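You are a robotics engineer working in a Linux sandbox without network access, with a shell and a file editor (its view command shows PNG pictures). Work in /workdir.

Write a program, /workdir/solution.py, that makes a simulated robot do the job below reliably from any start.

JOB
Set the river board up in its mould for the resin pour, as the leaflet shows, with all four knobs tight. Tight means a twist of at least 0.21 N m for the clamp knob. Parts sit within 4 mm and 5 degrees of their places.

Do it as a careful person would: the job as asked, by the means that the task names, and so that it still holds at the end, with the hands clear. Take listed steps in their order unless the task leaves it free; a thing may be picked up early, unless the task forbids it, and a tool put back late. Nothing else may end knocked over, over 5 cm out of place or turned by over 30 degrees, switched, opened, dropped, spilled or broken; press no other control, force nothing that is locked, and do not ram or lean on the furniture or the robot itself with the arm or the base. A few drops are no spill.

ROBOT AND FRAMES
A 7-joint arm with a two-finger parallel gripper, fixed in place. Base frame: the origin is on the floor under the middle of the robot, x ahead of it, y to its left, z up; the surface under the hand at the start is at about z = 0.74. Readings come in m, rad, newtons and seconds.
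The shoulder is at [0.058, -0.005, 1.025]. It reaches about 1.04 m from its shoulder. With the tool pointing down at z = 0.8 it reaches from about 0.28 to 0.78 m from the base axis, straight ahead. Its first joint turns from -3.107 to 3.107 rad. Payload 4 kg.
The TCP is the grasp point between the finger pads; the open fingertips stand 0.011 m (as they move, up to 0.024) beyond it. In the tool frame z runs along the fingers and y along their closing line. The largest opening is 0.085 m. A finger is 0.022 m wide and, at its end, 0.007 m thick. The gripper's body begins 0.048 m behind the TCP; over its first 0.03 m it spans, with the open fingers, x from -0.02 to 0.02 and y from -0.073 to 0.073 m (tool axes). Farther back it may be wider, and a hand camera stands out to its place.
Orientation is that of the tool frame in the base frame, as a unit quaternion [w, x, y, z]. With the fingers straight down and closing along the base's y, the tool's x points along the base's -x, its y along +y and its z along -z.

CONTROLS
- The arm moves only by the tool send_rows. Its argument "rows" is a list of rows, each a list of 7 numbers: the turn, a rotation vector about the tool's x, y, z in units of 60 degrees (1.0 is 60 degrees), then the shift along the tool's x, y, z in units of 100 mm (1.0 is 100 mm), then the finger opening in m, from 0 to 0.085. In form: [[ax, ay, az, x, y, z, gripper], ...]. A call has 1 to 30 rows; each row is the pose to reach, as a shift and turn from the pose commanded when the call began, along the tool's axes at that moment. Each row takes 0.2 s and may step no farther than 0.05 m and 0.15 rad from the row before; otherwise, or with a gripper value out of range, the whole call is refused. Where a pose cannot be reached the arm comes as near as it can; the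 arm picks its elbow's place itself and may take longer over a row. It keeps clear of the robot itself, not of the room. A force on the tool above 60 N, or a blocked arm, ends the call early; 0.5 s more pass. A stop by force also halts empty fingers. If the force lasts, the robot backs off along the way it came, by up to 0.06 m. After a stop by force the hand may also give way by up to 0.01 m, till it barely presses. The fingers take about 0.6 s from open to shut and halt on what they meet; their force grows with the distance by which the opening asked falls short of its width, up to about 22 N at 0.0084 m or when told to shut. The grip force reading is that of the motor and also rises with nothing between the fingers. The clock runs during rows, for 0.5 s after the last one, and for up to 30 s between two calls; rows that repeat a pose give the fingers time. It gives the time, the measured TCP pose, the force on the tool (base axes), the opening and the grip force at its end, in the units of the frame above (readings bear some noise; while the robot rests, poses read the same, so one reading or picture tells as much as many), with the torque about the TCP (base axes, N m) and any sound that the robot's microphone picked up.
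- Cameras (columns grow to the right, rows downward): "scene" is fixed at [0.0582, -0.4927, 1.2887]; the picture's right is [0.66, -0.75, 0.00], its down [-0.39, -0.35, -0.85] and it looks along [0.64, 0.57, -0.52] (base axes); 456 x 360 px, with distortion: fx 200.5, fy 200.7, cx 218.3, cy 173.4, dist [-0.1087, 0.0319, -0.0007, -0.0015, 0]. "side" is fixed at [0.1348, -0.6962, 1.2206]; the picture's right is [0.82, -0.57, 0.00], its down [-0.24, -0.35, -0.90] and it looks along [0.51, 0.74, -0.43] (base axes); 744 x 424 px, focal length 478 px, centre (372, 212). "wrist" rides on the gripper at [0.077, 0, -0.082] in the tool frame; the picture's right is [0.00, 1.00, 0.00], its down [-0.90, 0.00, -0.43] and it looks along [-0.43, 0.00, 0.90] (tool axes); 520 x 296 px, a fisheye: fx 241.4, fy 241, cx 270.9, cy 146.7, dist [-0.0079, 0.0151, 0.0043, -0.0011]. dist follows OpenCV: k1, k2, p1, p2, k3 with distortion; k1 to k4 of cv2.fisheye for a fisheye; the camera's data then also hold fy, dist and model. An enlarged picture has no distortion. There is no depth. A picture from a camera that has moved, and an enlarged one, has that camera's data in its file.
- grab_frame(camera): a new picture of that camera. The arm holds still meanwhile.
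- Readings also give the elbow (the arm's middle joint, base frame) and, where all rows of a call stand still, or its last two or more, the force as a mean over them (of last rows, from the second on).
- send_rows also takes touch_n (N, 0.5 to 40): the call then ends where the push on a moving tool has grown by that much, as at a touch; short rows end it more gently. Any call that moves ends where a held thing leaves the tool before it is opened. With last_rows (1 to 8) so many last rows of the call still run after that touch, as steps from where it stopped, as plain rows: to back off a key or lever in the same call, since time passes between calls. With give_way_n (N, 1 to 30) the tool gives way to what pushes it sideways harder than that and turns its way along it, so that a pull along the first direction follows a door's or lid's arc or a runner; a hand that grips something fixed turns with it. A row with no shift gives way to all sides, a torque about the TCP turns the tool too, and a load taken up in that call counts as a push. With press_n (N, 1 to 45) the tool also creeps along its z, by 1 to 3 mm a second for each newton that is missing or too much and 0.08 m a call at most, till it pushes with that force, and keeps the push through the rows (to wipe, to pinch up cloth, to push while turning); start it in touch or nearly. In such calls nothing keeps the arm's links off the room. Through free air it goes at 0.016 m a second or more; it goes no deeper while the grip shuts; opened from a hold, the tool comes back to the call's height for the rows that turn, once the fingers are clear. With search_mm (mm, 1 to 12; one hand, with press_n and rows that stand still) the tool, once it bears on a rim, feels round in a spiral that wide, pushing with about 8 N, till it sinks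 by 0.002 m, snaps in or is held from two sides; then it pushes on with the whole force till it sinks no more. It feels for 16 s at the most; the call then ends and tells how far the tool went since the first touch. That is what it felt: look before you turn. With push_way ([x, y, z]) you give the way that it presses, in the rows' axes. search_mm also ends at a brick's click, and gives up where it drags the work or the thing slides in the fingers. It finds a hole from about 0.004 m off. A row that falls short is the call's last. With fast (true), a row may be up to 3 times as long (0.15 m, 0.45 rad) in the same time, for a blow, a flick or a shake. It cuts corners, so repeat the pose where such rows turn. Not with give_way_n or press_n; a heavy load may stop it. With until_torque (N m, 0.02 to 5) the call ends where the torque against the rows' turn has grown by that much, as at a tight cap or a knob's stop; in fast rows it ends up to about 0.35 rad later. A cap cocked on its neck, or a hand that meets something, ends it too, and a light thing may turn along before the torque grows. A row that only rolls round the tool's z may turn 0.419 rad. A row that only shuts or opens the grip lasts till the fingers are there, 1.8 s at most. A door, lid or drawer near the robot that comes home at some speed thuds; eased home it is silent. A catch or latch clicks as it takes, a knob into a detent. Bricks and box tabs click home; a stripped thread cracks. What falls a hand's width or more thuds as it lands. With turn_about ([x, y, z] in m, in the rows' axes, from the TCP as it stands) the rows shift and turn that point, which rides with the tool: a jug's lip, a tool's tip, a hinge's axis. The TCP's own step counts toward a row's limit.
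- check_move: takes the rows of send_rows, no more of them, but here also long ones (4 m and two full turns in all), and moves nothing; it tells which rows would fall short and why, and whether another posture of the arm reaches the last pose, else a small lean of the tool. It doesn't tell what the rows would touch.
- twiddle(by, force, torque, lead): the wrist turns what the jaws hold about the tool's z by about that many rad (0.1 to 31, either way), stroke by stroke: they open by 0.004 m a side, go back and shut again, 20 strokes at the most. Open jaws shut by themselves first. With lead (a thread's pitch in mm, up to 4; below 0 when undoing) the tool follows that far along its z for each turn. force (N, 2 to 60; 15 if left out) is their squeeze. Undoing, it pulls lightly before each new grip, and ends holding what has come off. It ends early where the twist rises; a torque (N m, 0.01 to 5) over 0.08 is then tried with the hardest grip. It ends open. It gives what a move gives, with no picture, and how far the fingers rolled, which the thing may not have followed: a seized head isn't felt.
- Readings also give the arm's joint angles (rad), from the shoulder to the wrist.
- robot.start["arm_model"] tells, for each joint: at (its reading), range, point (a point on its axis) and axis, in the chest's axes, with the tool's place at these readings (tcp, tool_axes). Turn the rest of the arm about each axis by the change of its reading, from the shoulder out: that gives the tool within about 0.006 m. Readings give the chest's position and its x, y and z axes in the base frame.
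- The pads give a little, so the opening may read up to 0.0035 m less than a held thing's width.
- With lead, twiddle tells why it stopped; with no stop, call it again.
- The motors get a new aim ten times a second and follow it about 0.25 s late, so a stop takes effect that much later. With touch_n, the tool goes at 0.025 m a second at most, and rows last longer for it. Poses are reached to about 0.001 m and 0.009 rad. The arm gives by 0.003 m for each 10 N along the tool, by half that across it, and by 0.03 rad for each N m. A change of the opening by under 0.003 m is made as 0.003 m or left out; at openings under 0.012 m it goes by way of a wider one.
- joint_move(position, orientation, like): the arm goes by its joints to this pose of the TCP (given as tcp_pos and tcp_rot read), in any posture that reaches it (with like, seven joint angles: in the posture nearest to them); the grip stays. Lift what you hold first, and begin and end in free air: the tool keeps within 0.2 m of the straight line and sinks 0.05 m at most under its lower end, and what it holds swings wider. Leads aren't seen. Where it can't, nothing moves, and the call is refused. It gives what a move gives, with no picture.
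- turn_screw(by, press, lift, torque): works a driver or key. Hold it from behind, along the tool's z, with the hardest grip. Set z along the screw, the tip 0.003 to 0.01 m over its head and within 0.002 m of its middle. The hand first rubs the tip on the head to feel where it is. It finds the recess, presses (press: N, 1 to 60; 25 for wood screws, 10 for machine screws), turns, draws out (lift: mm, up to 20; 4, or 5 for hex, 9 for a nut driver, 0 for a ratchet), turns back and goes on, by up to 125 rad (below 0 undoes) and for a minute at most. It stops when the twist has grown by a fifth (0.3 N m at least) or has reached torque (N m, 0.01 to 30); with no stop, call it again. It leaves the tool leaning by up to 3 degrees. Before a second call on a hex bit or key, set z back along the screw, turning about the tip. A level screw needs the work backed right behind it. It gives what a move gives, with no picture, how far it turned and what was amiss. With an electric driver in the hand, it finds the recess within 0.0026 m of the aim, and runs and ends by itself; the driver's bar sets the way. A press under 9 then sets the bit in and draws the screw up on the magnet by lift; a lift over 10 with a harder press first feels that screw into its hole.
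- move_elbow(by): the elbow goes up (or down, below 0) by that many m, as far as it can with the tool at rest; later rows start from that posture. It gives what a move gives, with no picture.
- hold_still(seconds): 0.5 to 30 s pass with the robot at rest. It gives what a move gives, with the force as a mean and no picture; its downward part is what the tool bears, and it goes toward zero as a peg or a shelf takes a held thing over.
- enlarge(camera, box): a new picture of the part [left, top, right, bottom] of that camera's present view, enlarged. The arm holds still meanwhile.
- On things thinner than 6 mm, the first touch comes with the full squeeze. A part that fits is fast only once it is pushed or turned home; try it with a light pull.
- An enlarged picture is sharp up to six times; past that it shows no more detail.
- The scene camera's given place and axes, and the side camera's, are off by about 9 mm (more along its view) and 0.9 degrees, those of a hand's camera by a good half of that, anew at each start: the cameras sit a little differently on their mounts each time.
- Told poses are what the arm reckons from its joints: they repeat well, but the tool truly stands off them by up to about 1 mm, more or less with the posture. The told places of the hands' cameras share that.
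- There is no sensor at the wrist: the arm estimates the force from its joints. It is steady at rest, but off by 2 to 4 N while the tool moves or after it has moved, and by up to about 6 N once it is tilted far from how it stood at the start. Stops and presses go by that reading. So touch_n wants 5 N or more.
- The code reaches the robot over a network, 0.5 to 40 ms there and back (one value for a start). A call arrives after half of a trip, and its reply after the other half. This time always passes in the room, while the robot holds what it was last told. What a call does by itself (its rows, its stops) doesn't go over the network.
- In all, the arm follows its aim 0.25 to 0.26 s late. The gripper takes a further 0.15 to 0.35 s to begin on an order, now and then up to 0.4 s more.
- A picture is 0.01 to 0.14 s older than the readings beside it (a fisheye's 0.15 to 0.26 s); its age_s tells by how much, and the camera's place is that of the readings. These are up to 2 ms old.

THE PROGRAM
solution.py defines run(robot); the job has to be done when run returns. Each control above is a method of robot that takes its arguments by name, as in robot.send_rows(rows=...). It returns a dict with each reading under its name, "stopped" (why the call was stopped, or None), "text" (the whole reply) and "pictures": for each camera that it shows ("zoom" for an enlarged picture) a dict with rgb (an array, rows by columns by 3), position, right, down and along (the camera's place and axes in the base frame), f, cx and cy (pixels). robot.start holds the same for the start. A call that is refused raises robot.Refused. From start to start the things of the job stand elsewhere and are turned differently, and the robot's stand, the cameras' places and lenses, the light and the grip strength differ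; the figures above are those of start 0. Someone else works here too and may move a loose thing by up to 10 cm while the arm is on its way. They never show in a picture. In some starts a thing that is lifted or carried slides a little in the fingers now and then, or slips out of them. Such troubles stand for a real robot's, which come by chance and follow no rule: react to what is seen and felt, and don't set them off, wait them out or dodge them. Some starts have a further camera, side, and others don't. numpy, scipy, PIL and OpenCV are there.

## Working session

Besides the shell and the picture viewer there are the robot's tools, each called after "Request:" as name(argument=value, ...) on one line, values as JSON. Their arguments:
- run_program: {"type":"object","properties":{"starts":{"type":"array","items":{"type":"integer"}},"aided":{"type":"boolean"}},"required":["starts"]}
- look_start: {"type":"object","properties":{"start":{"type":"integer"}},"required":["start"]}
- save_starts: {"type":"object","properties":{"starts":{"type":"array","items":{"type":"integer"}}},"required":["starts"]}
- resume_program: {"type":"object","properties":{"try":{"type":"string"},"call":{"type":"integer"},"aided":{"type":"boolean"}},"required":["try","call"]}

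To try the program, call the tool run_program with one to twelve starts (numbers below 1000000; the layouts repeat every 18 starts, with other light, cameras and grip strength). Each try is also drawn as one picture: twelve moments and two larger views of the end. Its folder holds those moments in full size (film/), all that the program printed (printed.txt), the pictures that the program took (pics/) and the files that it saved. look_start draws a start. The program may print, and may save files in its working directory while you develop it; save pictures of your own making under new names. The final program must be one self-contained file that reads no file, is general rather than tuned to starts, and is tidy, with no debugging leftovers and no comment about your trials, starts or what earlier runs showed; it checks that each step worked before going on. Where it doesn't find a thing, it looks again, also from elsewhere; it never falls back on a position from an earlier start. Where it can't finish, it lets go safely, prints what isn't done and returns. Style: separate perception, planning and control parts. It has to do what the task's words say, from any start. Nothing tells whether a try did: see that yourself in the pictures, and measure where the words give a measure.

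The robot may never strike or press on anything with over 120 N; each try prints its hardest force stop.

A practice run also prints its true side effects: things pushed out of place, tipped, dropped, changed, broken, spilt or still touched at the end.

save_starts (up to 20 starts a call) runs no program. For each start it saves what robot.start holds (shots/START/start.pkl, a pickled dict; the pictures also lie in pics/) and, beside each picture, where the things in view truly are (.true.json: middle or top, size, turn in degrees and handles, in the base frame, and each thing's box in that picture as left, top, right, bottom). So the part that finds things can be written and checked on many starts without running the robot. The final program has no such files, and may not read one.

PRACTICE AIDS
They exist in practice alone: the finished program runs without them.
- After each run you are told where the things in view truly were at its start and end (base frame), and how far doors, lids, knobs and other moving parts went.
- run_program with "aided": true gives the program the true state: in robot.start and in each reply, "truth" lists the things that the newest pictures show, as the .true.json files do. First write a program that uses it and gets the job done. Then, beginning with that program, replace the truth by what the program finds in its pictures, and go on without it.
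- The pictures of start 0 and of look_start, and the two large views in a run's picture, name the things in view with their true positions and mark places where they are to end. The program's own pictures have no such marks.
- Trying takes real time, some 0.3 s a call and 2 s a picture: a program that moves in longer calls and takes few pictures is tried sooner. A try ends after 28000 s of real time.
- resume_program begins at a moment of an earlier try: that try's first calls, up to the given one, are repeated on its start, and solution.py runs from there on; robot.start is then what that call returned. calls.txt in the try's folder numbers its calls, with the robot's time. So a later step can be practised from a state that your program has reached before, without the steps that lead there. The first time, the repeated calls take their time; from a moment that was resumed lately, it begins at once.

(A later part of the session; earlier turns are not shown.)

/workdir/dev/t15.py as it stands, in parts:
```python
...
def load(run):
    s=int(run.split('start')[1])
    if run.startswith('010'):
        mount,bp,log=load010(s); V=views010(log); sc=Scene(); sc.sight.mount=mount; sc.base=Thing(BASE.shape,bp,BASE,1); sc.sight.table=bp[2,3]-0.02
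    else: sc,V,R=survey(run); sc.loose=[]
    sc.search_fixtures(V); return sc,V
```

View /workdir/tmp/m.png

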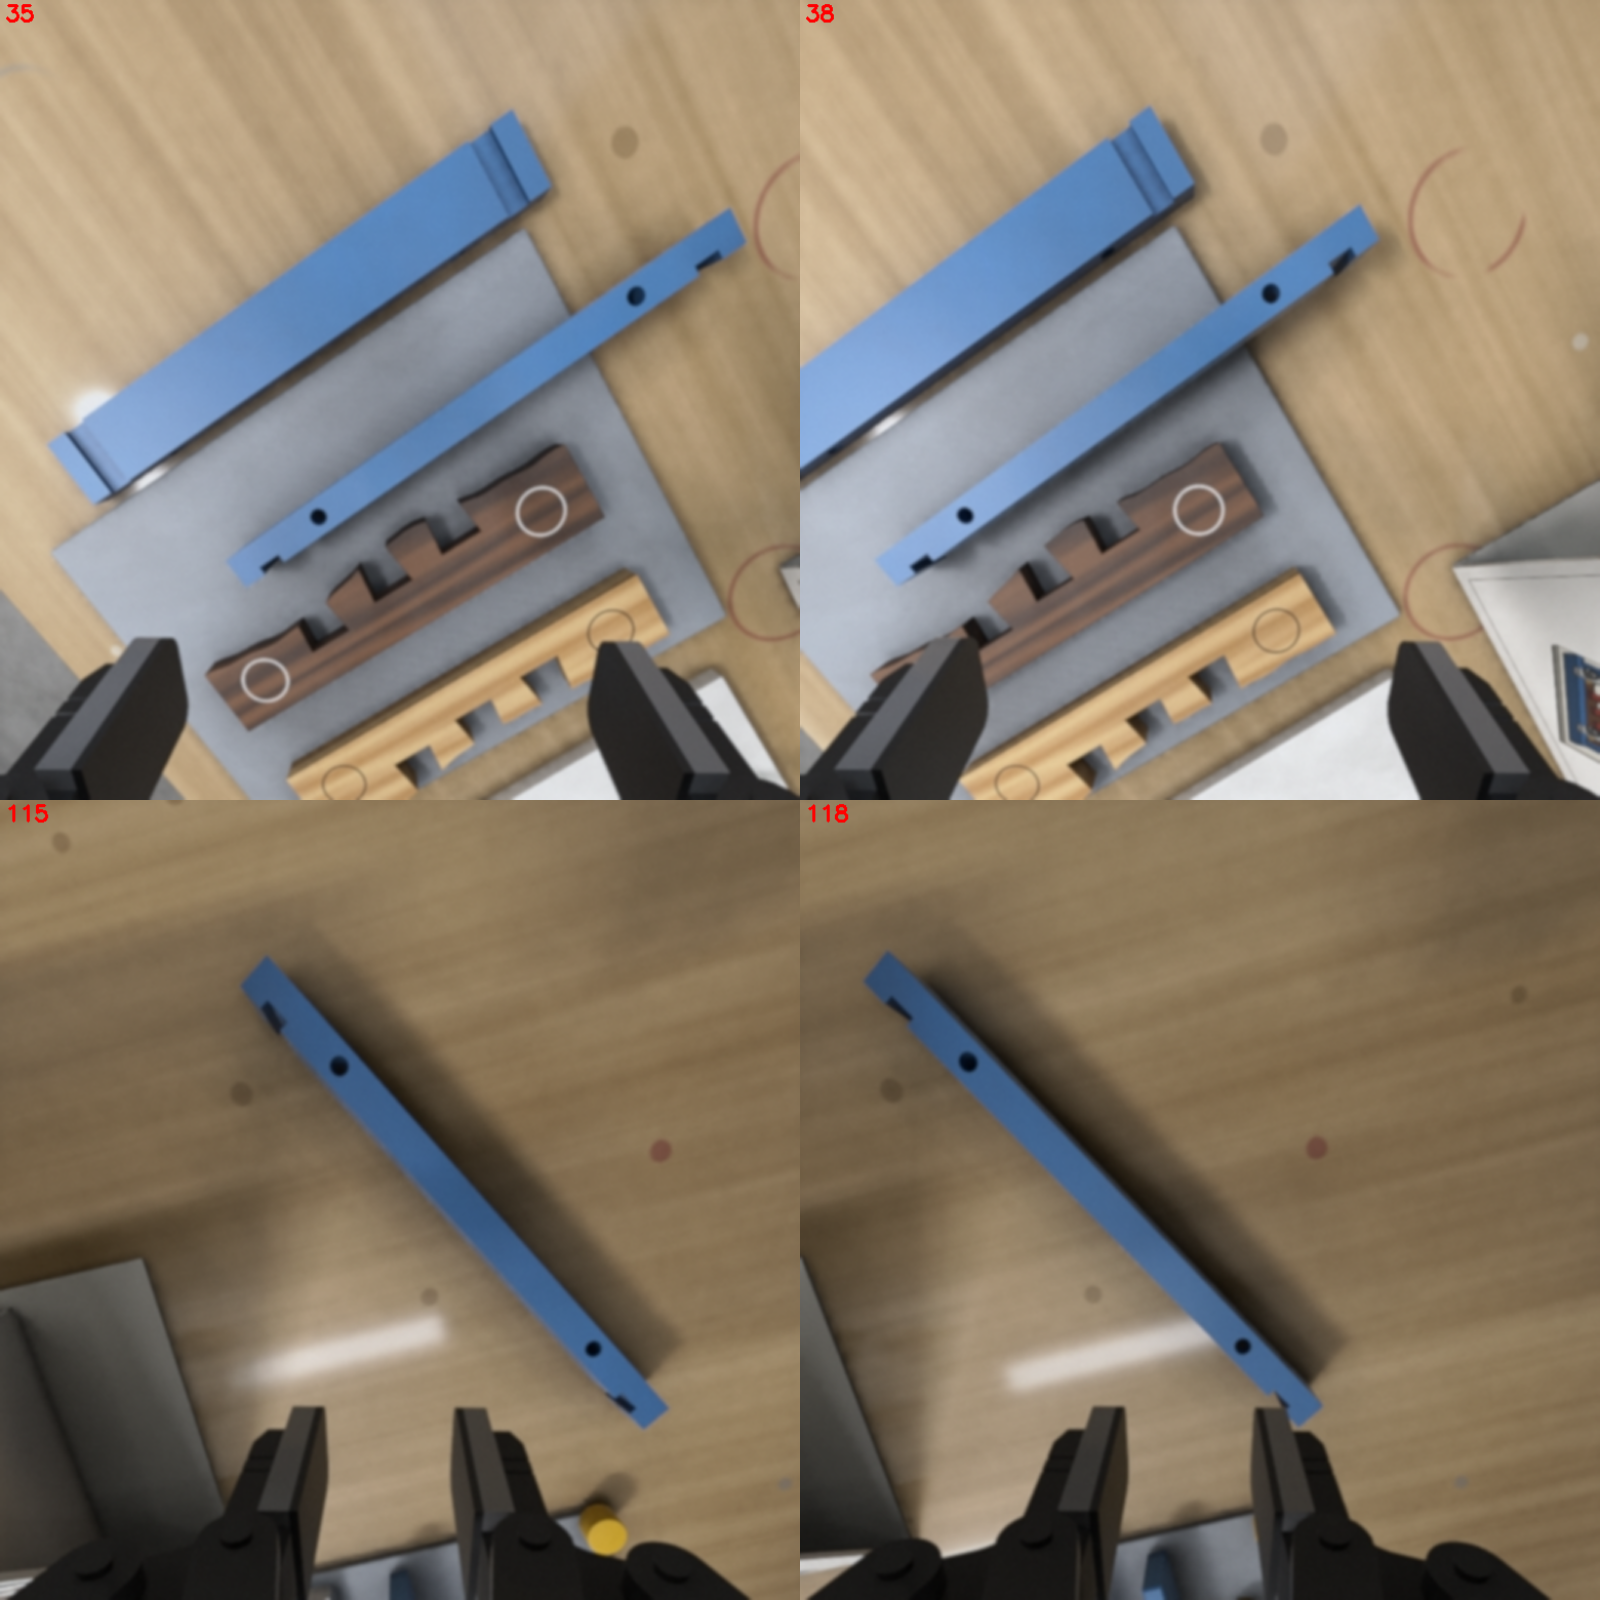

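```bash
cd /workdir && ls shots | tr '\n' ' ' | cut -c1-900; echo; ls shots/3000; python - <<'E'
import json,glob
f=glob.glob('shots/3001/pics/*scene*.true.json')+glob.glob('shots/3001/*scene*.true.json')
print(f)
d=json.load(open(f[0]))
print(json.dumps(d)[:1500])
E
```

```text
0 1 10 11 12 13 14 15 16 17 1800 1818 1836 1854 1872 1890 1908 1926 1944 1962 1980 1998 2 2016 2034 2052 2070 2088 2106 2124 2142 3 30 3000 3001 3002 3003 3004 3005 3006 3007 3008 3009 3010 3011 3012 3013 3014 3015 3016 3017 3018 3019 3020 3021 3022 3023 3024 3025 3026 3027 3028 3029 3030 3031 3032 3033 3034 3035 3036 3037 3038 3039 3040 3041 3042 3043 3044 3045 3046 3047 3048 3049 3050 3051 3052 3053 3054 3055 3056 3057 3058 3059 4 5 6 7 8 9 900 901 902 903 904 905 906 907 908 909 910 

pics
start.pkl
['shots/3001/pics/000_scene.true.json']
{"time_s": 0.0, "things": [{"name": "mould base", "centre": [0.438, 0.23, 0.785], "size": [0.33, 0.2, 0.091], "yaw": -89.0, "tilt": 0, "foot_top_z": [0.74, 0.831], "box": [215, 132, 309, 217]}, {"name": "long mould wall", "centre": [0.433, 0.712, 0.749], "size": [0.3, 0.018, 0.04], "yaw": 179.0, "tilt": 90, "foot_top_z": [0.74, 0.758], "box": [130, 216, 192, 303]}, {"name": "short mould wall", "centre": [0.48, -0.088, 0.768], "size": [0.012, 0.149, 0.04], "yaw": -90.0, "tilt": 0, "foot_top_z": [0.748, 0.788], "box": [290, 111, 321, 137]}, {"name": "hold-down bar", "centre": [0.46, 0.022, 0.756], "size": [0.022, 0.192, 0.016], "yaw": -90.0, "tilt": 0, "foot_top_z": [0.748, 0.764], "box": [274, 125, 313, 156]}, {"name": "long mould wall", "centre": [0.487, 0.62, 0.768], "size": [0.3, 0.018, 0.04], "yaw": -179.0, "tilt": 0, "foot_top_z": [0.748, 0.788], "box": [145, 189, 204, 263]}, {"name": "short mould wall", "centre": [0.48, -0.143, 0.768], "size": [0.012, 0.149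, 0.04], "yaw": -90.0, "tilt": 0, "foot_top_z": [0.748, 0.788], "box": [297, 106, 328, 131]}, {"name": "hold-down bar", "centre": [0.46, -0.033, 0.756], "size": [0.022, 0.192, 0.016], "yaw": -90.0, "tilt": 0, "foot_top_z": [0.748, 0.764], "box": [282, 120, 321, 150]}, {"name": "dark wood slab", "centre": [0.398, 0.558, 0.758], "size": [0.248, 0.054, 0.02], "yaw": -1.0, "tilt": 0, "foot_top_z": [0.748, 0.768], "box": [177, 200, 236, 268]}, {"name": "pale wood slab", "centre": [0.396, 0.463, 0.758], "size": [0.248, 0.055
```

```bash
cd /workdir && cat src/5_planning.py
```

```text
# ======================================================================================
# Planning
# ======================================================================================

DOWN = HALF_TURN["x"]            # the tool pointing down, with its camera ahead
STANDOFF = 0.05                  # how far the hand stays back from a grasp before and after it
HOVER = 0.083                    # how high above the base plate a part is carried over the mould
MOST_LEAN = 61 * DEG             # how far the tool may lean where it sets a thing down on the table


class Kinematics:
    """The arm's postures with the elbow up, which leave the third joint at zero."""

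    def __init__(self, start):
        model = start["arm_model"]
        chest = frame_of(start["chest axes"], start["chest position"])
        self.readings, self.limits = np.array(model["at"]), np.array(model["range"])
        self.axes = unit(np.array(model["axis"]) @ chest[:3, :3].T)
        self.points = carry(chest, np.array(model["point"]))
        self.tool = chest @ frame_of(model["tool_axes"], model["tcp"])
        self.shoulder, elbow, wrist = self.points[1::2]
        self.wrist = carry(inverse(self.tool), wrist)
        self.reach = np.linalg.norm(elbow - self.shoulder) + np.linalg.norm(wrist - elbow) - 8 * MM

    def forward(self, joints):
        """The tool's pose, and each joint's axis and a point on it."""
        frame, axes, points = np.eye(4), np.empty((7, 3)), np.empty((7, 3))
        for i, turn in enumerate(joints - self.readings):
            axes[i], points[i] = frame[:3, :3] @ self.axes[i], carry(frame, self.points[i])
            step = spin(self.axes[i] * turn)
            step[:3, 3] = self.points[i] - step[:3, :3] @ self.points[i]
            frame = frame @ step
        return frame @ self.tool, axes, points

    def stretch(self, tool):
        """The vector from the shoulder to the wrist."""
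        return carry(tool, self.wrist) - self.shoulder

    def within_reach(self, tool):
        """The pose, drawn in towards the robot as far as the arm needs."""
        out = self.stretch(tool)
        excess = np.hypot(*out[:2]) - np.sqrt(max(self.reach ** 2 - out[2] ** 2, 0.01))
        return shift(-max(excess, 0) * unit(out * (1, 1, 0))) @ tool

    def lean_to_reach(self, tool):
        """The turn about the TCP that brings the wrist within reach."""
        inward = (self.within_reach(tool) - tool)[:3, 3]
        return spin(np.cross(Z, inward) / np.linalg.norm(self.wrist))

    def rest(self, tool):
        """A pose high over the table in the direction of the given one, with all joints far from their limits."""
        bearing = np.arctan2(*(tool[:3, 3] - self.shoulder)[1::-1])
        return spin(bearing * Z, self.shoulder * (1, 1, 0)) @ shift((0.45, 0, TABLE_HEIGHT + 0.38)) @ DOWN

    def solve(self, tool):
        """The joint angles that come nearest to a pose, and by how much they miss it."""
        out, free = self.stretch(tool), [0, 1, 3, 4, 5]
        bend = 2 * np.arccos(min(np.linalg.norm(out) / self.reach, 0.99))
        lean = np.arccos(unit(out)[2]) - 0.42 * bend
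        joints = np.array([np.arctan2(out[1], out[0]), lean, 0, bend, 0, np.pi - lean - bend, 0])
        for _ in range(15):
            frame, axes, points = self.forward(joints)
            miss = np.r_[tool[:3, 3] - frame[:3, 3], 0.3 * (tool[:3, 2] - frame[:3, 2])]
            if np.linalg.norm(miss) < 0.3 * MM:
                break
            rates = np.c_[np.cross(axes, frame[:3, 3] - points), 0.3 * np.cross(axes, frame[:3, 2])][free]
            step = np.linalg.solve(rates @ rates.T + 1e-5 * np.eye(5), rates @ miss)
            joints[free] += step * min(1, 0.5 / np.abs(step).max())
        joints[6] = rotation_vector(inverse(frame) @ tool) @ (axes[6] @ frame[:3, :3])
        return joints, np.linalg.norm(miss)

    def posture(self, tool):
        """The joint angles for a pose, or None where they would come near a limit."""
        if np.linalg.norm(self.stretch(tool)) > self.reach:
            return None
        joints, miss = self.solve(tool)
        room = np.minimum(joints - self.limits[:, 0], self.limits[:, 1] - joints)
        return joints if miss < MM and room.min() > 0.06 and room[6] > 0.3 and joints[5] > 0.25 else None


class Obstacles:
    """Bodies to keep clear of, on the table's top."""

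    def __init__(self, bodies, table):
        self.clouds = [body.cloud() for body in bodies]
        self.lows, self.highs = (np.array([end(cloud, 0) for cloud in self.clouds]) for end in (np.min, np.max))
        self.table = table

    def clearance(self, bodies, frame, enough):
        """How far bodies that ride on a frame stay from the obstacles, up to enough."""
        gap = enough
        for body in bodies:
            body = body.moved(frame)
            corners = body.corners()
            gap = min(gap, corners[:, 2].min() - self.table)
            low, high = corners.min(0) - max(gap, 0), corners.max(0) + max(gap, 0)
            for i in np.flatnonzero(((self.lows < high) & (self.highs > low)).all(1)):
                near = self.clouds[i][((self.clouds[i] > low) & (self.clouds[i] < high)).all(1)]
                gap = body.distance(near, max(gap, 0)).min(initial=gap)
        return gap

    def top_near(self, body, margin):
        """The height of the highest obstacle that a body would pass if it went straight up or down."""
        outline = cv2.minAreaRect(body.corners()[:, :2].astype(np.float32))
        frame = inverse(spin(outline[2] * DEG * Z, (*outline[0], 0)))
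        points = carry(frame, np.vstack(self.clouds))
        return points[(np.abs(points[:, :2]) < np.divide(outline[1], 2) + margin).all(1), 2].max(initial=self.table)


@dataclass(eq=False)
class Grasp:
    """The tool's pose in a held thing's frame, the thing's width there and how deep it sits."""
    tool: np.ndarray
    width: float
    bite: float
    cost: float


@functools.cache
def grasps(kind):
    """All the ways to hold a thing of a kind."""
    found = []
    closings = [turn[:3, 1] for turn in ROUND] if kind.is_round else [Y, -Y, Z, -Z]
    for closing, hold, angle in itertools.product(closings, kind.holds, range(0, 360, 15)):
        way = spin(angle * DEG * closing)[:3, :3] @ (Z if kind.is_round else X)
        frame = frame_of([np.cross(closing, way), closing, way], hold * MM * X)
        points = carry(inverse(frame), kind.shape.cloud)
        for depth in np.array([5, 0, -5, -7.5]) * MM:
            between = points[(np.abs(points[:, 0]) < 11 * MM) & (points[:, 2] < depth)]
            bite = depth - between[np.abs(between[:, 0]) < 3 * MM, 2].min(initial=depth)
            if 6.5 * MM < bite < 45 * MM:
                low, high = between[:, 1].min(), between[:, 1].max()
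                tool = frame @ shift((0, (low + high) / 2, depth - fingertip(high - low)))
                off_middle = abs(hold) / (10 if kind is KEY and abs(closing[1]) > 0.5 else 50)
                shallow = max(0, 18 - bite / MM)
                found.append(Grasp(tool, high - low, bite, off_middle + shallow * (0.1 + 0.2 * off_middle)))
    return found


@dataclass(eq=False)
class Pickup:
    """A grasp with the tool's pose (in the thing's frame) and the opening at which the fingers close."""
    grasp: Grasp
    tool: np.ndarray
    opening: float
    cost: float


@dataclass(eq=False)
class Transfer:
    """A pickup, the pose to bring the thing to (its slot, if final), and the opening at which to leave it there."""
    pickup: Pickup
    goal: np.ndarray
    opening: float
    cost: float
    is_final: bool = False


@dataclass(eq=False)
class Drag:
    """The pose of the shut fingers on top of a thing, and how far they slide it from there."""
    tool: np.ndarray
    stroke: np.ndarray


def hover_height(slot):
    """How far above where it is set down a part passes over the studs."""
    return HOVER - Body(slot.kind.shape, slot.pose).bottom


def lean_of(tool):
    return np.arccos(np.clip(-tool[2, 2], -1, 1))


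def heading_of(thing):
    return spin(np.arctan2(thing.pose[1, 0], thing.pose[0, 0]) * Z)


def upward(thing):
    """Which of its own axes a thing has up, by the first name that its symmetry allows."""
    if thing.kind.is_round and abs(thing.pose[2, 2]) < 0.7:
        return X
    axes = (Z, X, -X, Y, -Y, -Z)
    up = max(axes, key=lambda axis: thing.pose[2, :3] @ axis)
    return next(axis for axis in axes if any(turn[:3, :3] @ up @ axis > 0.9 for turn in thing.kind.same))


def next_rests(up):
    """The directions that a quarter turn in the hand should bring up, on the way to z up."""
    return (Z,) if up[2] > 0.9 or abs(up[0]) > 0.9 else (X, -X)


class Planner:
    """Chooses grasps, places, viewpoints and routes among the things of the scene."""

    def __init__(self, start, scene):
        self.arm, self.scene = Kinematics(start), scene
        self.column = Body(COLUMN, shift(self.arm.shoulder))

    def obstacles(self, without=None, extra=()):
        """The things of the scene. The fingertips may graze a tray, so these count as a little lower."""
        bodies = [thing.moved(shift(-1.5 * MM * Z * (thing.kind in TRAYS))) for thing in self.scene.things(without)]
        return Obstacles([*bodies, *extra, self.column], self.scene.sight.table)

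    def route(self, start, roll, end, bodies, obstacles):
        """Poses that lead from start to end (the last joint now at roll), as low as is safe; or None."""
        first, last = self.arm.solve(start)[0], self.arm.solve(end)[0]
        first[6] += 2 * np.pi * np.round((roll - first[6]) / (2 * np.pi))
        count = int(max(apart(start, end)[0] / 0.02, np.abs(last - first).max() / 0.06)) + 4
        shares = np.linspace(0, 1, count + 1)[1:-1]
        frames = [self.arm.forward(first + share * (last - first))[0] for share in shares]
        for frame, share in zip(frames, shares):
            frame[2, 3] = start[2, 3] + share * (end[2, 3] - start[2, 3])
        gaps = [max(obstacles.clearance(bodies, frame, 0.02), 0) - 2 * MM for frame in (start, end)]
        needs = [min(0.02, *(gap + 0.1 * apart(frame, other)[0] for gap, other in zip(gaps, (start, end))))
                 for frame in frames]
        most_bend = max(self.arm.limits[5, 1], first[5]) + 0.02
        for rise, pull in ((0, 0), (2, 0), (4, 0), (7, 0), (10, 0), (5, 8), (10, 8), (15, 0), (15, 10), (25, 15)):
            path = [self.arm.within_reach(shift(bulge * (rise * Z - pull * unit(frame[:3, 3] * (1, 1, 0)))) @ frame)
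                    for frame, bulge in zip(frames, 0.01 * np.sqrt(np.sin(np.pi * shares)))]
            if (all(obstacles.clearance(bodies, frame, need) >= need for frame, need in zip(path, needs))
                    and all(self.arm.solve(frame)[0][5] < most_bend for frame in path[::3])):
                return path + [end]
        return None

    def detour(self, start, roll, end, bodies, obstacles):
        """Like route, but by way of a pose behind the end, or of one high up."""
        behind = [shift(rise * Z) @ end @ shift(-back * Z) for back in (0.06, 0.12) for rise in (0, 0.1, 0.2)]
        aloft = [shift(rise * Z) @ self.arm.rest(spin(turn * DEG * Z) @ end)
                 for turn in (0, 25, -25, 50, -50) for rise in (0, 0.1)]
        for via in behind + aloft:
            joints = self.arm.posture(via)
            if joints is not None and obstacles.clearance(bodies, via, 0.02) >= 0.02:
                last = self.route(via, joints[6], end, bodies, obstacles)
                first = last and self.route(start, roll, via, bodies, obstacles)
                if first:
                    return first + last
        return None

    def viewpoints(self, target, distance, sides, heading, slant, bodies):
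        """Poses, shifted sideways by each of sides, from which the camera sees a target; or None.
        The tool is turned by about heading and leans outwards by about slant (degrees)."""
        out, obstacles = unit((target - self.arm.shoulder) * (1, 1, 0)), self.obstacles()
        options = itertools.product((12, 0, 24, 36, -12), (0, 45, -45, 90, -90, 135, -135), (0, 0.05, 0.1))
        for lean, yaw, extra in sorted(options, key=lambda o: abs(o[0] - slant) + abs(o[1] - heading) / 3 + 400 * o[2]):
            turn = spin(lean * DEG * np.cross(out, Z)) @ spin((np.arctan2(out[1], out[0]) + yaw * DEG) * Z) @ DOWN
            eye = target - (distance + extra) * (turn @ spin(-12 * DEG * Y))[:3, 2]
            tools = [shift(eye) @ turn @ shift(side * Y - TOLD_MOUNT[:3, 3]) for side in sides]
            hidden = any(thing.blocks(eye, target[None])[0] for thing in self.scene.fixtures if thing.kind is LEAFLET)
            if not hidden and all(self.arm.posture(tool) is not None and obstacles.clearance(bodies, tool, 0.02) >= 0.02
                                  for tool in tools):
                return tools
        return None

    def lookout(self, slot, tool):
        """Where to look at a held part and its guides before the tool goes down to that pose. A short wall
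        is drawn back, so that its end isn't seen against the long wall, which has its colour."""
        inward = self.scene.base.position - self.scene.entry(slot)[:3, 3]
        aside = np.copysign(0.03, tool[:3, 1] @ inward) * tool[:3, 1]
        back = -0.025 * (slot.kind is SHORT_WALL) * unit(tool[:3, 0] * (1, 1, 0))
        return self.arm.within_reach(shift(aside + back + (hover_height(slot) + 0.012) * Z) @ tool)

    def has_reach(self, tool, rise):
        """Whether the arm is long enough for a pose, and to rise and to back off from it."""
        ends = (tool, shift(rise * Z) @ tool, tool @ shift(-STANDOFF * Z))
        return max(np.linalg.norm(self.arm.stretch(end)) for end in ends) < self.arm.reach

    def strain(self, tool, rise):
        """How awkward a pose is from which the hand must also rise and back off; None if it can't be had."""
        joints = self.arm.posture(tool) if self.has_reach(tool, rise) else None
        if joints is None or self.arm.posture(tool @ shift(-STANDOFF * Z)) is None:
            return None
        return 0.6 * (joints[6] / 2.7) ** 4 + 0.1 * joints[4] ** 2 + max(0.6 - joints[5], 0)

    @staticmethod
    def room(tool, width, gaps, obstacles):
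        """The opening that keeps the hand clearest on its way to or from a grasp, and the cost of a tight fit."""
        best, opening = 0.7 * MM, None
        for gap in gaps:
            trial = min(width + 2 * gap * MM, MAX_OPENING)
            clear = 5 * MM
            for back in (fingertip(trial) - fingertip(width), 0.015, 0.03, STANDOFF):
                if clear > best:
                    clear = obstacles.clearance(hand(trial), tool @ shift(-back * Z), clear)
            if clear > best + 0.2 * MM:
                best, opening = clear, trial
        return opening, 0.12 * (5 - best / MM) ** 2

    def pickups(self, thing, ups, lean, obstacles):
        """Ways to take a thing that let it be set down with one of ups up and the tool leaning by no
        more than lean. The plainest come first. Out of reach, the hand may come at it askew."""
        options = []
        for grasp in grasps(thing.kind):
            leans = [np.arccos(np.clip(-grasp.tool[:3, 2] @ up, -1, 1)) for up in ups
                     if abs(grasp.tool[:3, 1] @ up) < 0.1]
            if min(leans, default=np.pi) > lean + DEG or abs(thing.pose[2, :3] @ grasp.tool[:3, 1]) > 0.65:
                continue
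            middle = shift((fingertip(grasp.width) - grasp.bite / 2) * Z)
            for roll in (0,) if thing.kind.is_round else sorted(range(-30, 31, 3), key=abs):
                tool = grasp.tool @ middle @ spin(roll * DEG * X) @ inverse(middle)
                slant = lean_of(thing.pose @ tool)
                if slant < 66 * DEG and self.has_reach(thing.pose @ tool, 0.025):
                    options.append((grasp.cost + 3 * min(leans) + slant + slant ** 2 + abs(roll) / 5, grasp, tool))
                    break
        for cost, grasp, tool in sorted(options, key=lambda option: option[0]):
            strain = self.strain(thing.pose @ tool, 0.025)
            if strain is not None:
                opening, tight = self.room(thing.pose @ tool, grasp.width, (11, 7, 4.5, 2.5), obstacles)
                if opening:
                    yield Pickup(grasp, tool, opening, cost + strain + tight), cost

    def putdown(self, tool, width, lean, rise, obstacles):
        """The opening at which to let go with the tool at that pose (None if it can't be), and the cost."""
        strain = self.strain(tool, rise) if lean_of(tool) < lean + DEG else None
        if strain is None:
            return None, 0
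        opening, tight = self.room(tool, width, (5, 3, 2), obstacles)
        return opening, strain + tight

    def allows(self, tool, width):
        """Whether the arm can take a pose, and the hand finds room there."""
        joints, _ = self.arm.solve(tool)
        return (0.15 < joints[5] < 1.95 and np.linalg.norm(self.arm.stretch(tool)) < self.arm.reach + 4 * MM
                and self.obstacles().clearance(hand(width), tool, 0) > -1.5 * MM)

    def transfer(self, thing, goals, lean, rise):
        """The best way to bring a thing to one of the goals in one grasp, or None."""
        here, there = self.obstacles(), self.obstacles(thing, [Body(thing.shape, goals[0])])
        ups = np.unique(np.round([goal[2, :3] for goal in goals], 3), axis=0)
        known, best = {}, None
        for count, (pickup, least) in enumerate(self.pickups(thing, ups, lean, here)):
            if best and (least > best.cost - 0.3 or count > 40):
                break
            for goal in goals:
                tool = goal @ pickup.grasp.tool
                key = tuple(np.round(tool + 1e-6, 3).flat)
                if key not in known:
                    known[key] = self.putdown(tool, pickup.grasp.width, lean, rise, there)
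                opening, cost = known[key]
                if opening and (best is None or pickup.cost + cost < best.cost):
                    best = Transfer(pickup, goal, opening, pickup.cost + cost, is_final=True)
        return best

    def free_spots(self, thing, up):
        """Poses with that direction up on flat, free places that the arm reaches well, the best first."""
        frame = resting(thing.kind, up, 0)
        xs, ys = np.meshgrid(np.arange(0.2, 0.8, 0.02), np.arange(-0.7, 0.7, 0.02))
        spots = np.c_[xs.ravel(), ys.ravel(), np.full(xs.size, self.scene.sight.table + 4 * MM)]
        rim = np.array([cv2.pointPolygonTest(self.scene.sight.top, spot[:2].tolist(), True) for spot in spots])
        edge = np.min([rim - 0.03] + [np.abs(tray.shape.solids[0].outline_distance(carry(inverse(tray.pose), spots)))
                                      for tray in self.scene.fixtures if tray.kind in TRAYS], axis=0)
        others = np.vstack([other.cloud()[::9, :2] for other in self.scene.things()
                            if other is not thing and other.kind not in TRAYS])
        free = spatial.cKDTree(others).query(spots[:, :2])[0]
        size = np.linalg.norm(carry(frame, thing.shape.corners)[:, :2], axis=1).max()
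        radius = np.linalg.norm((spots - self.arm.shoulder)[:, :2], axis=1)
        merit = (np.minimum(free - size, 0.09) + 3 * np.minimum(edge - size, 0.015) + np.minimum(rim, 0.12) / 2
                 - 1.5 * (radius - 0.5) ** 2 - 0.05 * np.linalg.norm(spots - thing.position, axis=1))
        merit[(rim < 0.05) | (free < 0.02) | (edge < 0.01)] = -np.inf
        for _ in range(12):
            spot = spots[np.argmax(merit)]
            if merit.max() > -np.inf:
                merit[np.linalg.norm(spots - spot, axis=1) < 0.05] = -np.inf
                for yaw in range(0, 360, 30):
                    place = shift(spot * (1, 1, 0)) @ spin(yaw * DEG * Z) @ frame
                    levels = self.scene.sight.levels_under(Body(thing.shape, place), self.scene.things(thing))
                    if len(levels) == 1 and levels[0] < self.scene.sight.table + 0.01:
                        yield shift(levels[0] * Z) @ place

    def spare_place(self, thing, tool, width):
        """A free place for a thing that is held with the tool at that pose in its frame, and the opening."""
        up = max((X, -X, Y, -Y, Z, -Z), key=lambda axis: thing.pose[2, :3] @ axis)
        for place in self.free_spots(thing, up):
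            tips = min(pad.moved(place @ tool).bottom for pad in gripper(width)[:2])
            place = shift(max(Body(thing.shape, place).bottom + 4 * MM - tips, 0) * Z) @ place
            there = self.obstacles(extra=[Body(thing.shape, place)])
            opening, cost = self.putdown(place @ tool, width, MOST_LEAN, 0.04, there)
            if opening and cost < 1.5:
                return place, opening
        return None

    def staging(self, thing, ups):
        """A way to set a thing down at a free place with one of ups up, from where it can be taken further."""
        for up in ups:
            ways = self.pickups(thing, [up], MOST_LEAN, self.obstacles())
            pickups = [pickup for pickup, _ in itertools.islice(ways, 8)]
            options = []
            for place in self.free_spots(thing, up) if pickups else ():
                staged = Thing(thing.shape, place, thing.kind)
                there = self.obstacles(thing, [staged])
                for pickup in sorted(pickups, key=lambda pickup: pickup.cost):
                    opening, cost = self.putdown(place @ pickup.grasp.tool, pickup.grasp.width, MOST_LEAN, 0.04, there)
                    if opening:
                        onward = next(self.pickups(staged, next_rests(up), MOST_LEAN * (up[2] < 0.9), there), None)
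                        if onward:
                            options.append(Transfer(pickup, place, opening, pickup.cost + cost + onward[0].cost))
                        break
                if len(options) > 5:
                    break
            if options:
                return min(options, key=lambda option: option.cost)
        return None

    def touches(self, thing, obstacles):
        """The poses in which the shut fingers rest on top of a thing, from its middle outwards."""
        cloud, heading = thing.cloud(), heading_of(thing)
        holds = sorted({0, *thing.kind.holds}, key=abs)
        for along, aside, yaw in itertools.product(holds, (0, 4, -4), (0, 90, 180, 270)):
            spot = carry(shift(thing.position) @ heading, np.array([along, aside, 0]) * MM)
            spot[2] = cloud[np.linalg.norm((cloud - spot)[:, :2], axis=1) < 9 * MM, 2].max(initial=0)
            lean = self.arm.lean_to_reach(shift(spot + (fingertip(0) + STANDOFF) * Z) @ DOWN)
            tool = shift(spot) @ lean @ heading @ spin(yaw * DEG * Z) @ DOWN @ shift(-fingertip(0) * Z)
            if self.arm.posture(tool) is not None and all(
                    obstacles.clearance(hand(0), shift(rise * Z) @ tool, MM) >= MM for rise in (0, 0.02, STANDOFF)):
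                yield tool

    def drag(self, thing, ups):
        """A slide that takes a hemmed-in thing to where it can be gripped, or at least elsewhere; or None."""
        around, lift = self.obstacles(thing), 2 * MM * Z
        slack = around.clearance([thing], shift(lift), 0) - 1.5 * MM
        tools = list(itertools.islice(self.touches(thing, around), 4))

        def is_clear(tool, stroke):
            return (around.clearance([thing], shift(stroke + lift), 0) > slack
                    and around.clearance(hand(0), shift(stroke) @ tool, MM) > 0
                    and self.arm.posture(shift(stroke) @ tool) is not None
                    and cv2.pointPolygonTest(self.scene.sight.top, (thing.position + stroke)[:2].tolist(), True) > 0.03)

        def cost(drag):
            moved, length = thing.moved(shift(drag.stroke)), np.linalg.norm(drag.stroke)
            onward = next(self.pickups(moved, ups, MOST_LEAN, self.obstacles(thing, [moved])), None)
            return onward[0].cost + 10 * length if onward else 50 - length

        options = []
        for turn in range(0, 360, 45) if tools and not thing.is_on_end else ():
            strokes = np.outer(np.arange(1, 13) * 0.01, (heading_of(thing) @ spin(turn * DEG * Z))[:3, 0])
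            runs = [[Drag(tool, stroke) for stroke in itertools.takewhile(functools.partial(is_clear, tool), strokes)]
                    for tool in tools]
            options += max(runs, key=len)[::-3]
        return min(options, key=cost, default=None)
```

```bash
cd /workdir && cat src/7_job.py
```

```text
# ======================================================================================
# Job
# ======================================================================================

TRIES_PER_SLOT, SURVEYS_PER_SLOT = 30, 15
HEADINGS = (0, 60, -60)              # how the hand is turned for a first look, and for further ones


class Job:
    """Fills the mould's slots in the leaflet's order."""

    def __init__(self, robot):
        self.worker = Worker(robot)
        self.scene, self.planner, self.arm = self.worker.scene, self.worker.planner, self.worker.arm
        self.setbacks = (Setback, robot.Refused)
        self.surveys, self.is_tight = 0, False

    def begin(self):
        self.scene.search_parts(self.worker.explore())

    def look_around(self, slot):
        """Looks for a part anew, each time from other places: all over the table, and then on the mould."""
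        worker, scene = self.worker, self.scene
        self.surveys += 1
        if self.surveys % 3 == 0:
            scene.readmit()
        views = worker.survey((-1) ** self.surveys * 4 * (self.surveys % 5))
        scene.review(views)
        scene.search_parts(views)
        if not scene.loose_of(slot.kind):
            views = worker.look_at_mould(HEADINGS[self.surveys % 3])
            part = scene.find_at(slot, views)
            if scene.shortfall(slot, part) is None:
                scene.search_near(scene.base.position, slot.kind, views)
            else:
                scene.loose.append(part)

    def choose(self, slot):
        """A loose part for a slot, as measured from close by, and the views that show it.
        One that lies on the mould is in the way, so it goes first."""
        scene = self.scene
        for _ in range(6):
            if not scene.loose_of(slot.kind):
                self.look_around(slot)
                continue
            part = max(scene.loose_of(slot.kind), key=lambda thing: (
                thing.quality + 0.3 * upward(thing)[2] - 0.2 * thing.setbacks + scene.is_over_mould(thing.pose)))
            if scene.shortfall(slot, part) is not None:
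                return part, []
            with self.blaming(part, is_doubtful=True):
                views = self.worker.inspect(part, HEADINGS[part.setbacks % 3])
            if part in scene.loose:
                return part, views
            scene.reject(part)
        raise Setback(f"no {slot.kind.name} was found")

    @contextlib.contextmanager
    def blaming(self, part, is_doubtful):
        """Counts a setback against a find; a doubtful one is given up after three of them."""
        try:
            yield
        except Setback:
            part.setbacks += 1
            if is_doubtful and part.setbacks >= 3:
                self.scene.reject(part)
            raise

    def plan_for(self, slot, part):
        """The next thing to do with a part: bring it to its slot, set it down more handily, or drag it free."""
        planner, up = self.planner, upward(part)
        goals, ups = [self.scene.entry(slot) @ turn for turn in slot.kind.same], (*next_rests(up), up)
        plan = ((part.setbacks % 3 == 2 and planner.drag(part, ups))
                or (up[2] > 0 and planner.transfer(part, goals, 30 * DEG, hover_height(slot)))
                or planner.staging(part, ups) or planner.drag(part, ups))
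        if not plan:
            raise Setback(f"there is no way to take the {part.kind.name}")
        return plan

    def bring(self, slot):
        """Brings a part into the slot, in as many moves as that needs. Returns the part as it was left."""
        worker, scene = self.worker, self.scene
        part, views = self.choose(slot)
        for _ in range(8):
            if scene.shortfall(slot, part) is not None:
                scene.loose.remove(part)
                return part
            with self.blaming(part, is_doubtful=part.quality < GOOD):
                plan = self.plan_for(slot, part)
                if isinstance(plan, Drag):
                    worker.drag(part, plan)
                    part.setbacks = 0
                else:
                    worker.pick(part, plan.pickup, views)
            if worker.held and plan.is_final:
                worker.insert(slot, plan)
                return worker.release(plan.opening)
            if worker.held:
                part = worker.set_down(plan.goal, plan.opening)
            views = worker.inspect(part)
            if part not in scene.loose:
                part, views = self.choose(slot)
        raise Setback(f"the {slot.kind.name} couldn't be turned the right way up")

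    def fill(self, slot):
        """Brings a part to its slot, pushes or screws it home if it needs that, and checks it."""
        worker, scene = self.worker, self.scene
        part = self.bring(slot)
        is_there, is_fast = True, slot.kind is not KNOB
        for heading in HEADINGS:
            if is_there and slot.kind is KNOB:
                is_fast = worker.screw_down(slot, part)
            elif is_there and slot.kind in SLABS:
                worker.push_home(slot, part)
            views = worker.look_at_mould(heading)
            scene.measure_guides(slot, views, [part])
            part = scene.find_at(slot, views)
            if is_fast and scene.is_home(slot, part):
                scene.claim(slot, part)
                self.audit(views)
                return
            is_there = scene.shortfall(slot, part) is not None
        scene.search_near(part.position, slot.kind, views)
        self.audit(views)
        raise Setback(f"the {slot.kind.name} doesn't sit fast in its place")

    def audit(self, views):
        """Checks the whole mould, and takes a closer look at each part that seems to have shifted."""
        scene, look_closely = self.scene, self.worker.look_closely
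        shifted = [slot for slot in scene.doubted(views) if not scene.confirm(slot, look_closely(scene.placed[slot]))]
        scene.vacate(shifted, views)

    def clear_away(self, part):
        """Takes a part off the mould and sets it down on the table."""
        worker, up = self.worker, upward(part)
        with self.blaming(part, is_doubtful=False):
            views = worker.inspect(part, HEADINGS[part.setbacks % 3])
            if part not in self.scene.loose:
                return
            plan = self.planner.staging(part, (*next_rests(up), up))
            if not plan:
                raise Setback(f"there is no way to take the {part.kind.name} off the mould")
            worker.pick(part, plan.pickup, views)
        worker.inspect(worker.set_down(plan.goal, plan.opening))
        self.audit(worker.look_at_mould())

    def retighten(self):
        """Goes round the knobs once more, as tightening one may ease another."""
        for slot in STEPS["knobs"]:
            if not any(self.worker.screw_down(slot, self.scene.placed[slot]) for _ in range(3)):
                raise Setback("a knob doesn't stay tight")
        self.is_tight = True

    def recover(self):
        """Empties the hand and gets it clear; looks for a part that has slipped out of it, and at what
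        that may have shifted."""
        worker, arm, scene = self.worker, self.arm, self.scene
        if worker.held and arm.width > 4 * MM:
            worker.put_aside()
        elif worker.held:
            lost, worker.held = worker.held.moved(arm.tool), None
            worker.lift(STANDOFF)
            arm.grip(MAX_OPENING)
            place = lost.position * (1, 1, 0) + scene.base.position * Z
            scene.search_near(place, lost.kind, worker.look_at(place, 0.33, (-0.05, 0.05)))
        else:
            is_near = scene.is_over_mould(arm.aim)
            if self.planner.obstacles().clearance(worker.bodies(), arm.aim, 0.02) < 0.02:
                arm.grip(min(arm.width + 0.01, MAX_OPENING))
                arm.go(arm.aim @ shift(-STANDOFF * Z), 0.015)
            if not is_near:
                return
        self.audit(worker.look_at_mould())

    def assemble(self):
        """Works on the first empty slot until none is left. False if one of them keeps failing."""
        scene, tries, is_troubled = self.scene, collections.Counter(), False
        while scene.empty_slots():
            slot = scene.empty_slots()[0]
            tries[slot] += 1
            if tries[slot] > TRIES_PER_SLOT or self.surveys > SURVEYS_PER_SLOT:
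                return False
            strays = scene.strays()
            try:
                if is_troubled:
                    self.recover()
                elif strays:
                    self.clear_away(strays[0])
                else:
                    self.fill(slot)
                    self.surveys = 0
                is_troubled = False
            except self.setbacks as setback:
                print(f"Setback: {setback}.")
                is_troubled = True
        return True

    def undone(self):
        """What is left to do, in words."""
        counts = {name: sum(slot not in self.scene.placed for slot in slots) for name, slots in STEPS.items()}
        return ([f"placing {count} of the {name}" for name, count in counts.items() if count]
                + ["tightening all four knobs"] * (not self.is_tight))

    def finish(self):
        """Lets go of what is still held and lifts the hand clear."""
        worker = self.worker
        if worker.held and self.arm.width > 4 * MM:
            worker.let_go()
        worker.held = None
        worker.lift(0.08)

    def do(self):
        try:
            self.begin()
            if self.assemble():
                self.retighten()
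        except self.setbacks as setback:
            print(f"Setback: {setback}.")
        self.finish()
        undone = "; ".join(self.undone())
        print(f"Not done: {undone}." if undone else "The board is set up and its knobs are tight.")


def run(robot):
    Job(robot).do()
```

```bash
cd /workdir && python - <<'E'
import json,glob,collections
for s in list(range(18))+list(range(3000,3060)):
    seen={}
    for f in glob.glob(f'shots/{s}/pics/*.true.json'):
        for t in json.load(open(f))['things']:
            seen[(t['name'],tuple(t['centre']))]=t
    odd=[(t['name'],t['centre'],t.get('yaw'),t.get('tilt')) for t in seen.values() if abs(t.get('tilt',0))>15 and 'leaflet' not in t['name']]
    if odd: print(s,'L%d'%(s%18),odd)
E
grep -h "^32 < search\|< search pad\|< search knob" runs/0{37,40}_*/log.txt | grep -c .
```

```text
1 L1 [('bow-tie key', [0.425, -0.128, 0.752], 120.0, 90), ('pressure pad', [0.702, -0.449, 0.752], -176.0, 91)]
2 L2 [('pressure pad', [0.652, -0.336, 0.754], 168.0, 25)]
3 L3 [('pressure pad', [0.675, -0.294, 0.754], 30.0, 29), ('pressure pad', [0.502, -0.348, 0.752], -2.0, 91)]
5 L5 [('pressure pad', [0.648, -0.331, 0.754], 109.0, 26)]
6 L6 [('pressure pad', [0.626, -0.374, 0.754], 63.0, 26), ('pressure pad', [0.569, -0.385, 0.754], 9.0, 27)]
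8 L8 [('pressure pad', [0.477, -0.301, 0.752], 2.0, 91), ('pressure pad', [0.521, -0.299, 0.752], 180.0, 91)]
9 L9 [('pressure pad', [0.726, -0.186, 0.754], -110.0, 26)]
10 L10 [('pressure pad', [0.543, -0.385, 0.754], -142.0, 28)]
12 L12 [('pressure pad', [0.26, -0.372, 0.752], -90.0, 91)]
13 L13 [('long mould wall', [0.433, 0.712, 0.749], 179.0, 90), ('pressure pad', [0.364, -0.249, 0.752], -4.0, 91)]
16 L16 [('pressure pad', [0.724, -0.196, 0.754], 153.0, 30)]
17 L17 [('pressure pad', [0.593, -0.435, 0.754], 144.0, 26), ('pressure pad', [0.48, -0.436, 0.754], 59.0, 26)]
3000 L12 [('pressure pad', [0.26, -0.372, 0.752], -90.0, 91)]
3001 L13 [('long mould wall', [0.433, 0.712, 0.749], 179.0, 90), ('pressure pad', [0.364, -0.249, 0.752], -4.0, 91)]
3004 L16 [('pressure pad', [0.724, -0.196, 0.754], 153.0, 30)]
3005 L17 [('pressure pad', [0.593, -0.435, 0.754], 144.0, 26), ('pressure pad', [0.48, -0.436, 0.754], 59.0, 26)]
3007 L1 [('bow-tie key', [0.425, -0.128, 0.752], 120.0, 90), ('pressure pad', [0.702, -0.449, 0.752], -176.0, 91)]
3008 L2 [('pressure pad', [0.652, -0.336, 0.754], 168.0, 25)]
3009 L3 [('pressure pad', [0.675, -0.294, 0.754], 30.0, 29), ('pressure pad', [0.502, -0.348, 0.752], -2.0, 91)]
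3011 L5 [('pressure pad', [0.648, -0.331, 0.754], 109.0, 26)]
3012 L6 [('pressure pad', [0.626, -0.374, 0.754], 63.0, 26), ('pressure pad', [0.569, -0.385, 0.754], 9.0, 27)]
3014 L8 [('pressure pad', [0.477, -0.301, 0.752], 2.0, 91), ('pressure pad', [0.521, -0.299, 0.752], 180.0, 91)]
3015 L9 [('pressure pad', [0.726, -0.187, 0.754], -110.0, 26)]
3016 L10 [('pressure pad', [0.543, -0.385, 0.754], -142.0, 28)]
3018 L12 [('pressure pad', [0.26, -0.372, 0.752], -90.0, 91)]
3019 L13 [('long mould wall', [0.433, 0.712, 0.749], 179.0, 90), ('pressure pad', [0.364, -0.249, 0.752], -4.0, 91)]
3022 L16 [('pressure pad', [0.724, -0.196, 0.754], 153.0, 30)]
3023 L17 [('pressure pad', [0.593, -0.435, 0.754], 144.0, 26), ('pressure pad', [0.48, -0.436, 0.754], 59.0, 26)]
3025 L1 [('bow-tie key', [0.425, -0.128, 0.752], 120.0, 90), ('pressure pad', [0.702, -0.449, 0.752], -176.0, 91)]
3026 L2 [('pressure pad', [0.652, -0.336, 0.754], 168.0, 25)]
3027 L3 [('pressure pad', [0.675, -0.294, 0.754], 30.0, 29), ('pressure pad', [0.501, -0.348, 0.752], -2.0, 91)]
3029 L5 [('pressure pad', [0.648, -0.331, 0.754], 109.0, 26)]
3030 L6 [('pressure pad', [0.626, -0.374, 0.754], 63.0, 26), ('pressure pad', [0.569, -0.385, 0.754], 9.0, 27)]
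3032 L8 [('pressure pad', [0.477, -0.301, 0.752], 2.0, 91), ('pressure pad', [0.521, -0.299, 0.752], 180.0, 91)]
3033 L9 [('pressure pad', [0.726, -0.186, 0.754], -110.0, 26)]
3034 L10 [('pressure pad', [0.543, -0.385, 0.754], -142.0, 28)]
3036 L12 [('pressure pad', [0.26, -0.372, 0.752], -90.0, 91)]
3037 L13 [('long mould wall', [0.434, 0.712, 0.749], 179.0, 90), ('pressure pad', [0.364, -0.249, 0.752], -4.0, 91)]
3040 L16 [('pressure pad', [0.724, -0.196, 0.754], 153.0, 30)]
3041 L17 [('pressure pad', [0.593, -0.435, 0.754], 144.0, 26), ('pressure pad', [0.48, -0.436, 0.754], 59.0, 26)]
3043 L1 [('bow-tie key', [0.425, -0.128, 0.752], 120.0, 90), ('pressure pad', [0.702, -0.449, 0.752], -176.0, 91)]
3044 L2 [('pressure pad', [0.652, -0.336, 0.754], 168.0, 25)]
3045 L3 [('pressure pad', [0.675, -0.294, 0.754], 30.0, 29), ('pressure pad', [0.502, -0.348, 0.752], -2.0, 91)]
3047 L5 [('pressure pad', [0.648, -0.331, 0.754], 109.0, 26)]
3048 L6 [('pressure pad', [0.626, -0.374, 0.754], 63.0, 26), ('pressure pad', [0.569, -0.385, 0.754], 9.0, 27)]
3050 L8 [('pressure pad', [0.477, -0.301, 0.752], 2.0, 91), ('pressure pad', [0.52, -0.299, 0.752], 179.0, 91)]
3051 L9 [('pressure pad', [0.726, -0.186, 0.754], -110.0, 26)]
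3052 L10 [('pressure pad', [0.543, -0.385, 0.754], -142.0, 28)]
3054 L12 [('pressure pad', [0.26, -0.372, 0.752], -90.0, 91)]
3055 L13 [('long mould wall', [0.433, 0.712, 0.749], 179.0, 90), ('pressure pad', [0.364, -0.249, 0.752], -4.0, 91)]
3058 L16 [('pressure pad', [0.724, -0.197, 0.754], 153.0, 30)]
3059 L17 [('pressure pad', [0.593, -0.436, 0.754], 144.0, 26), ('pressure pad', [0.48, -0.436, 0.754], 59.0, 26)]
82
```

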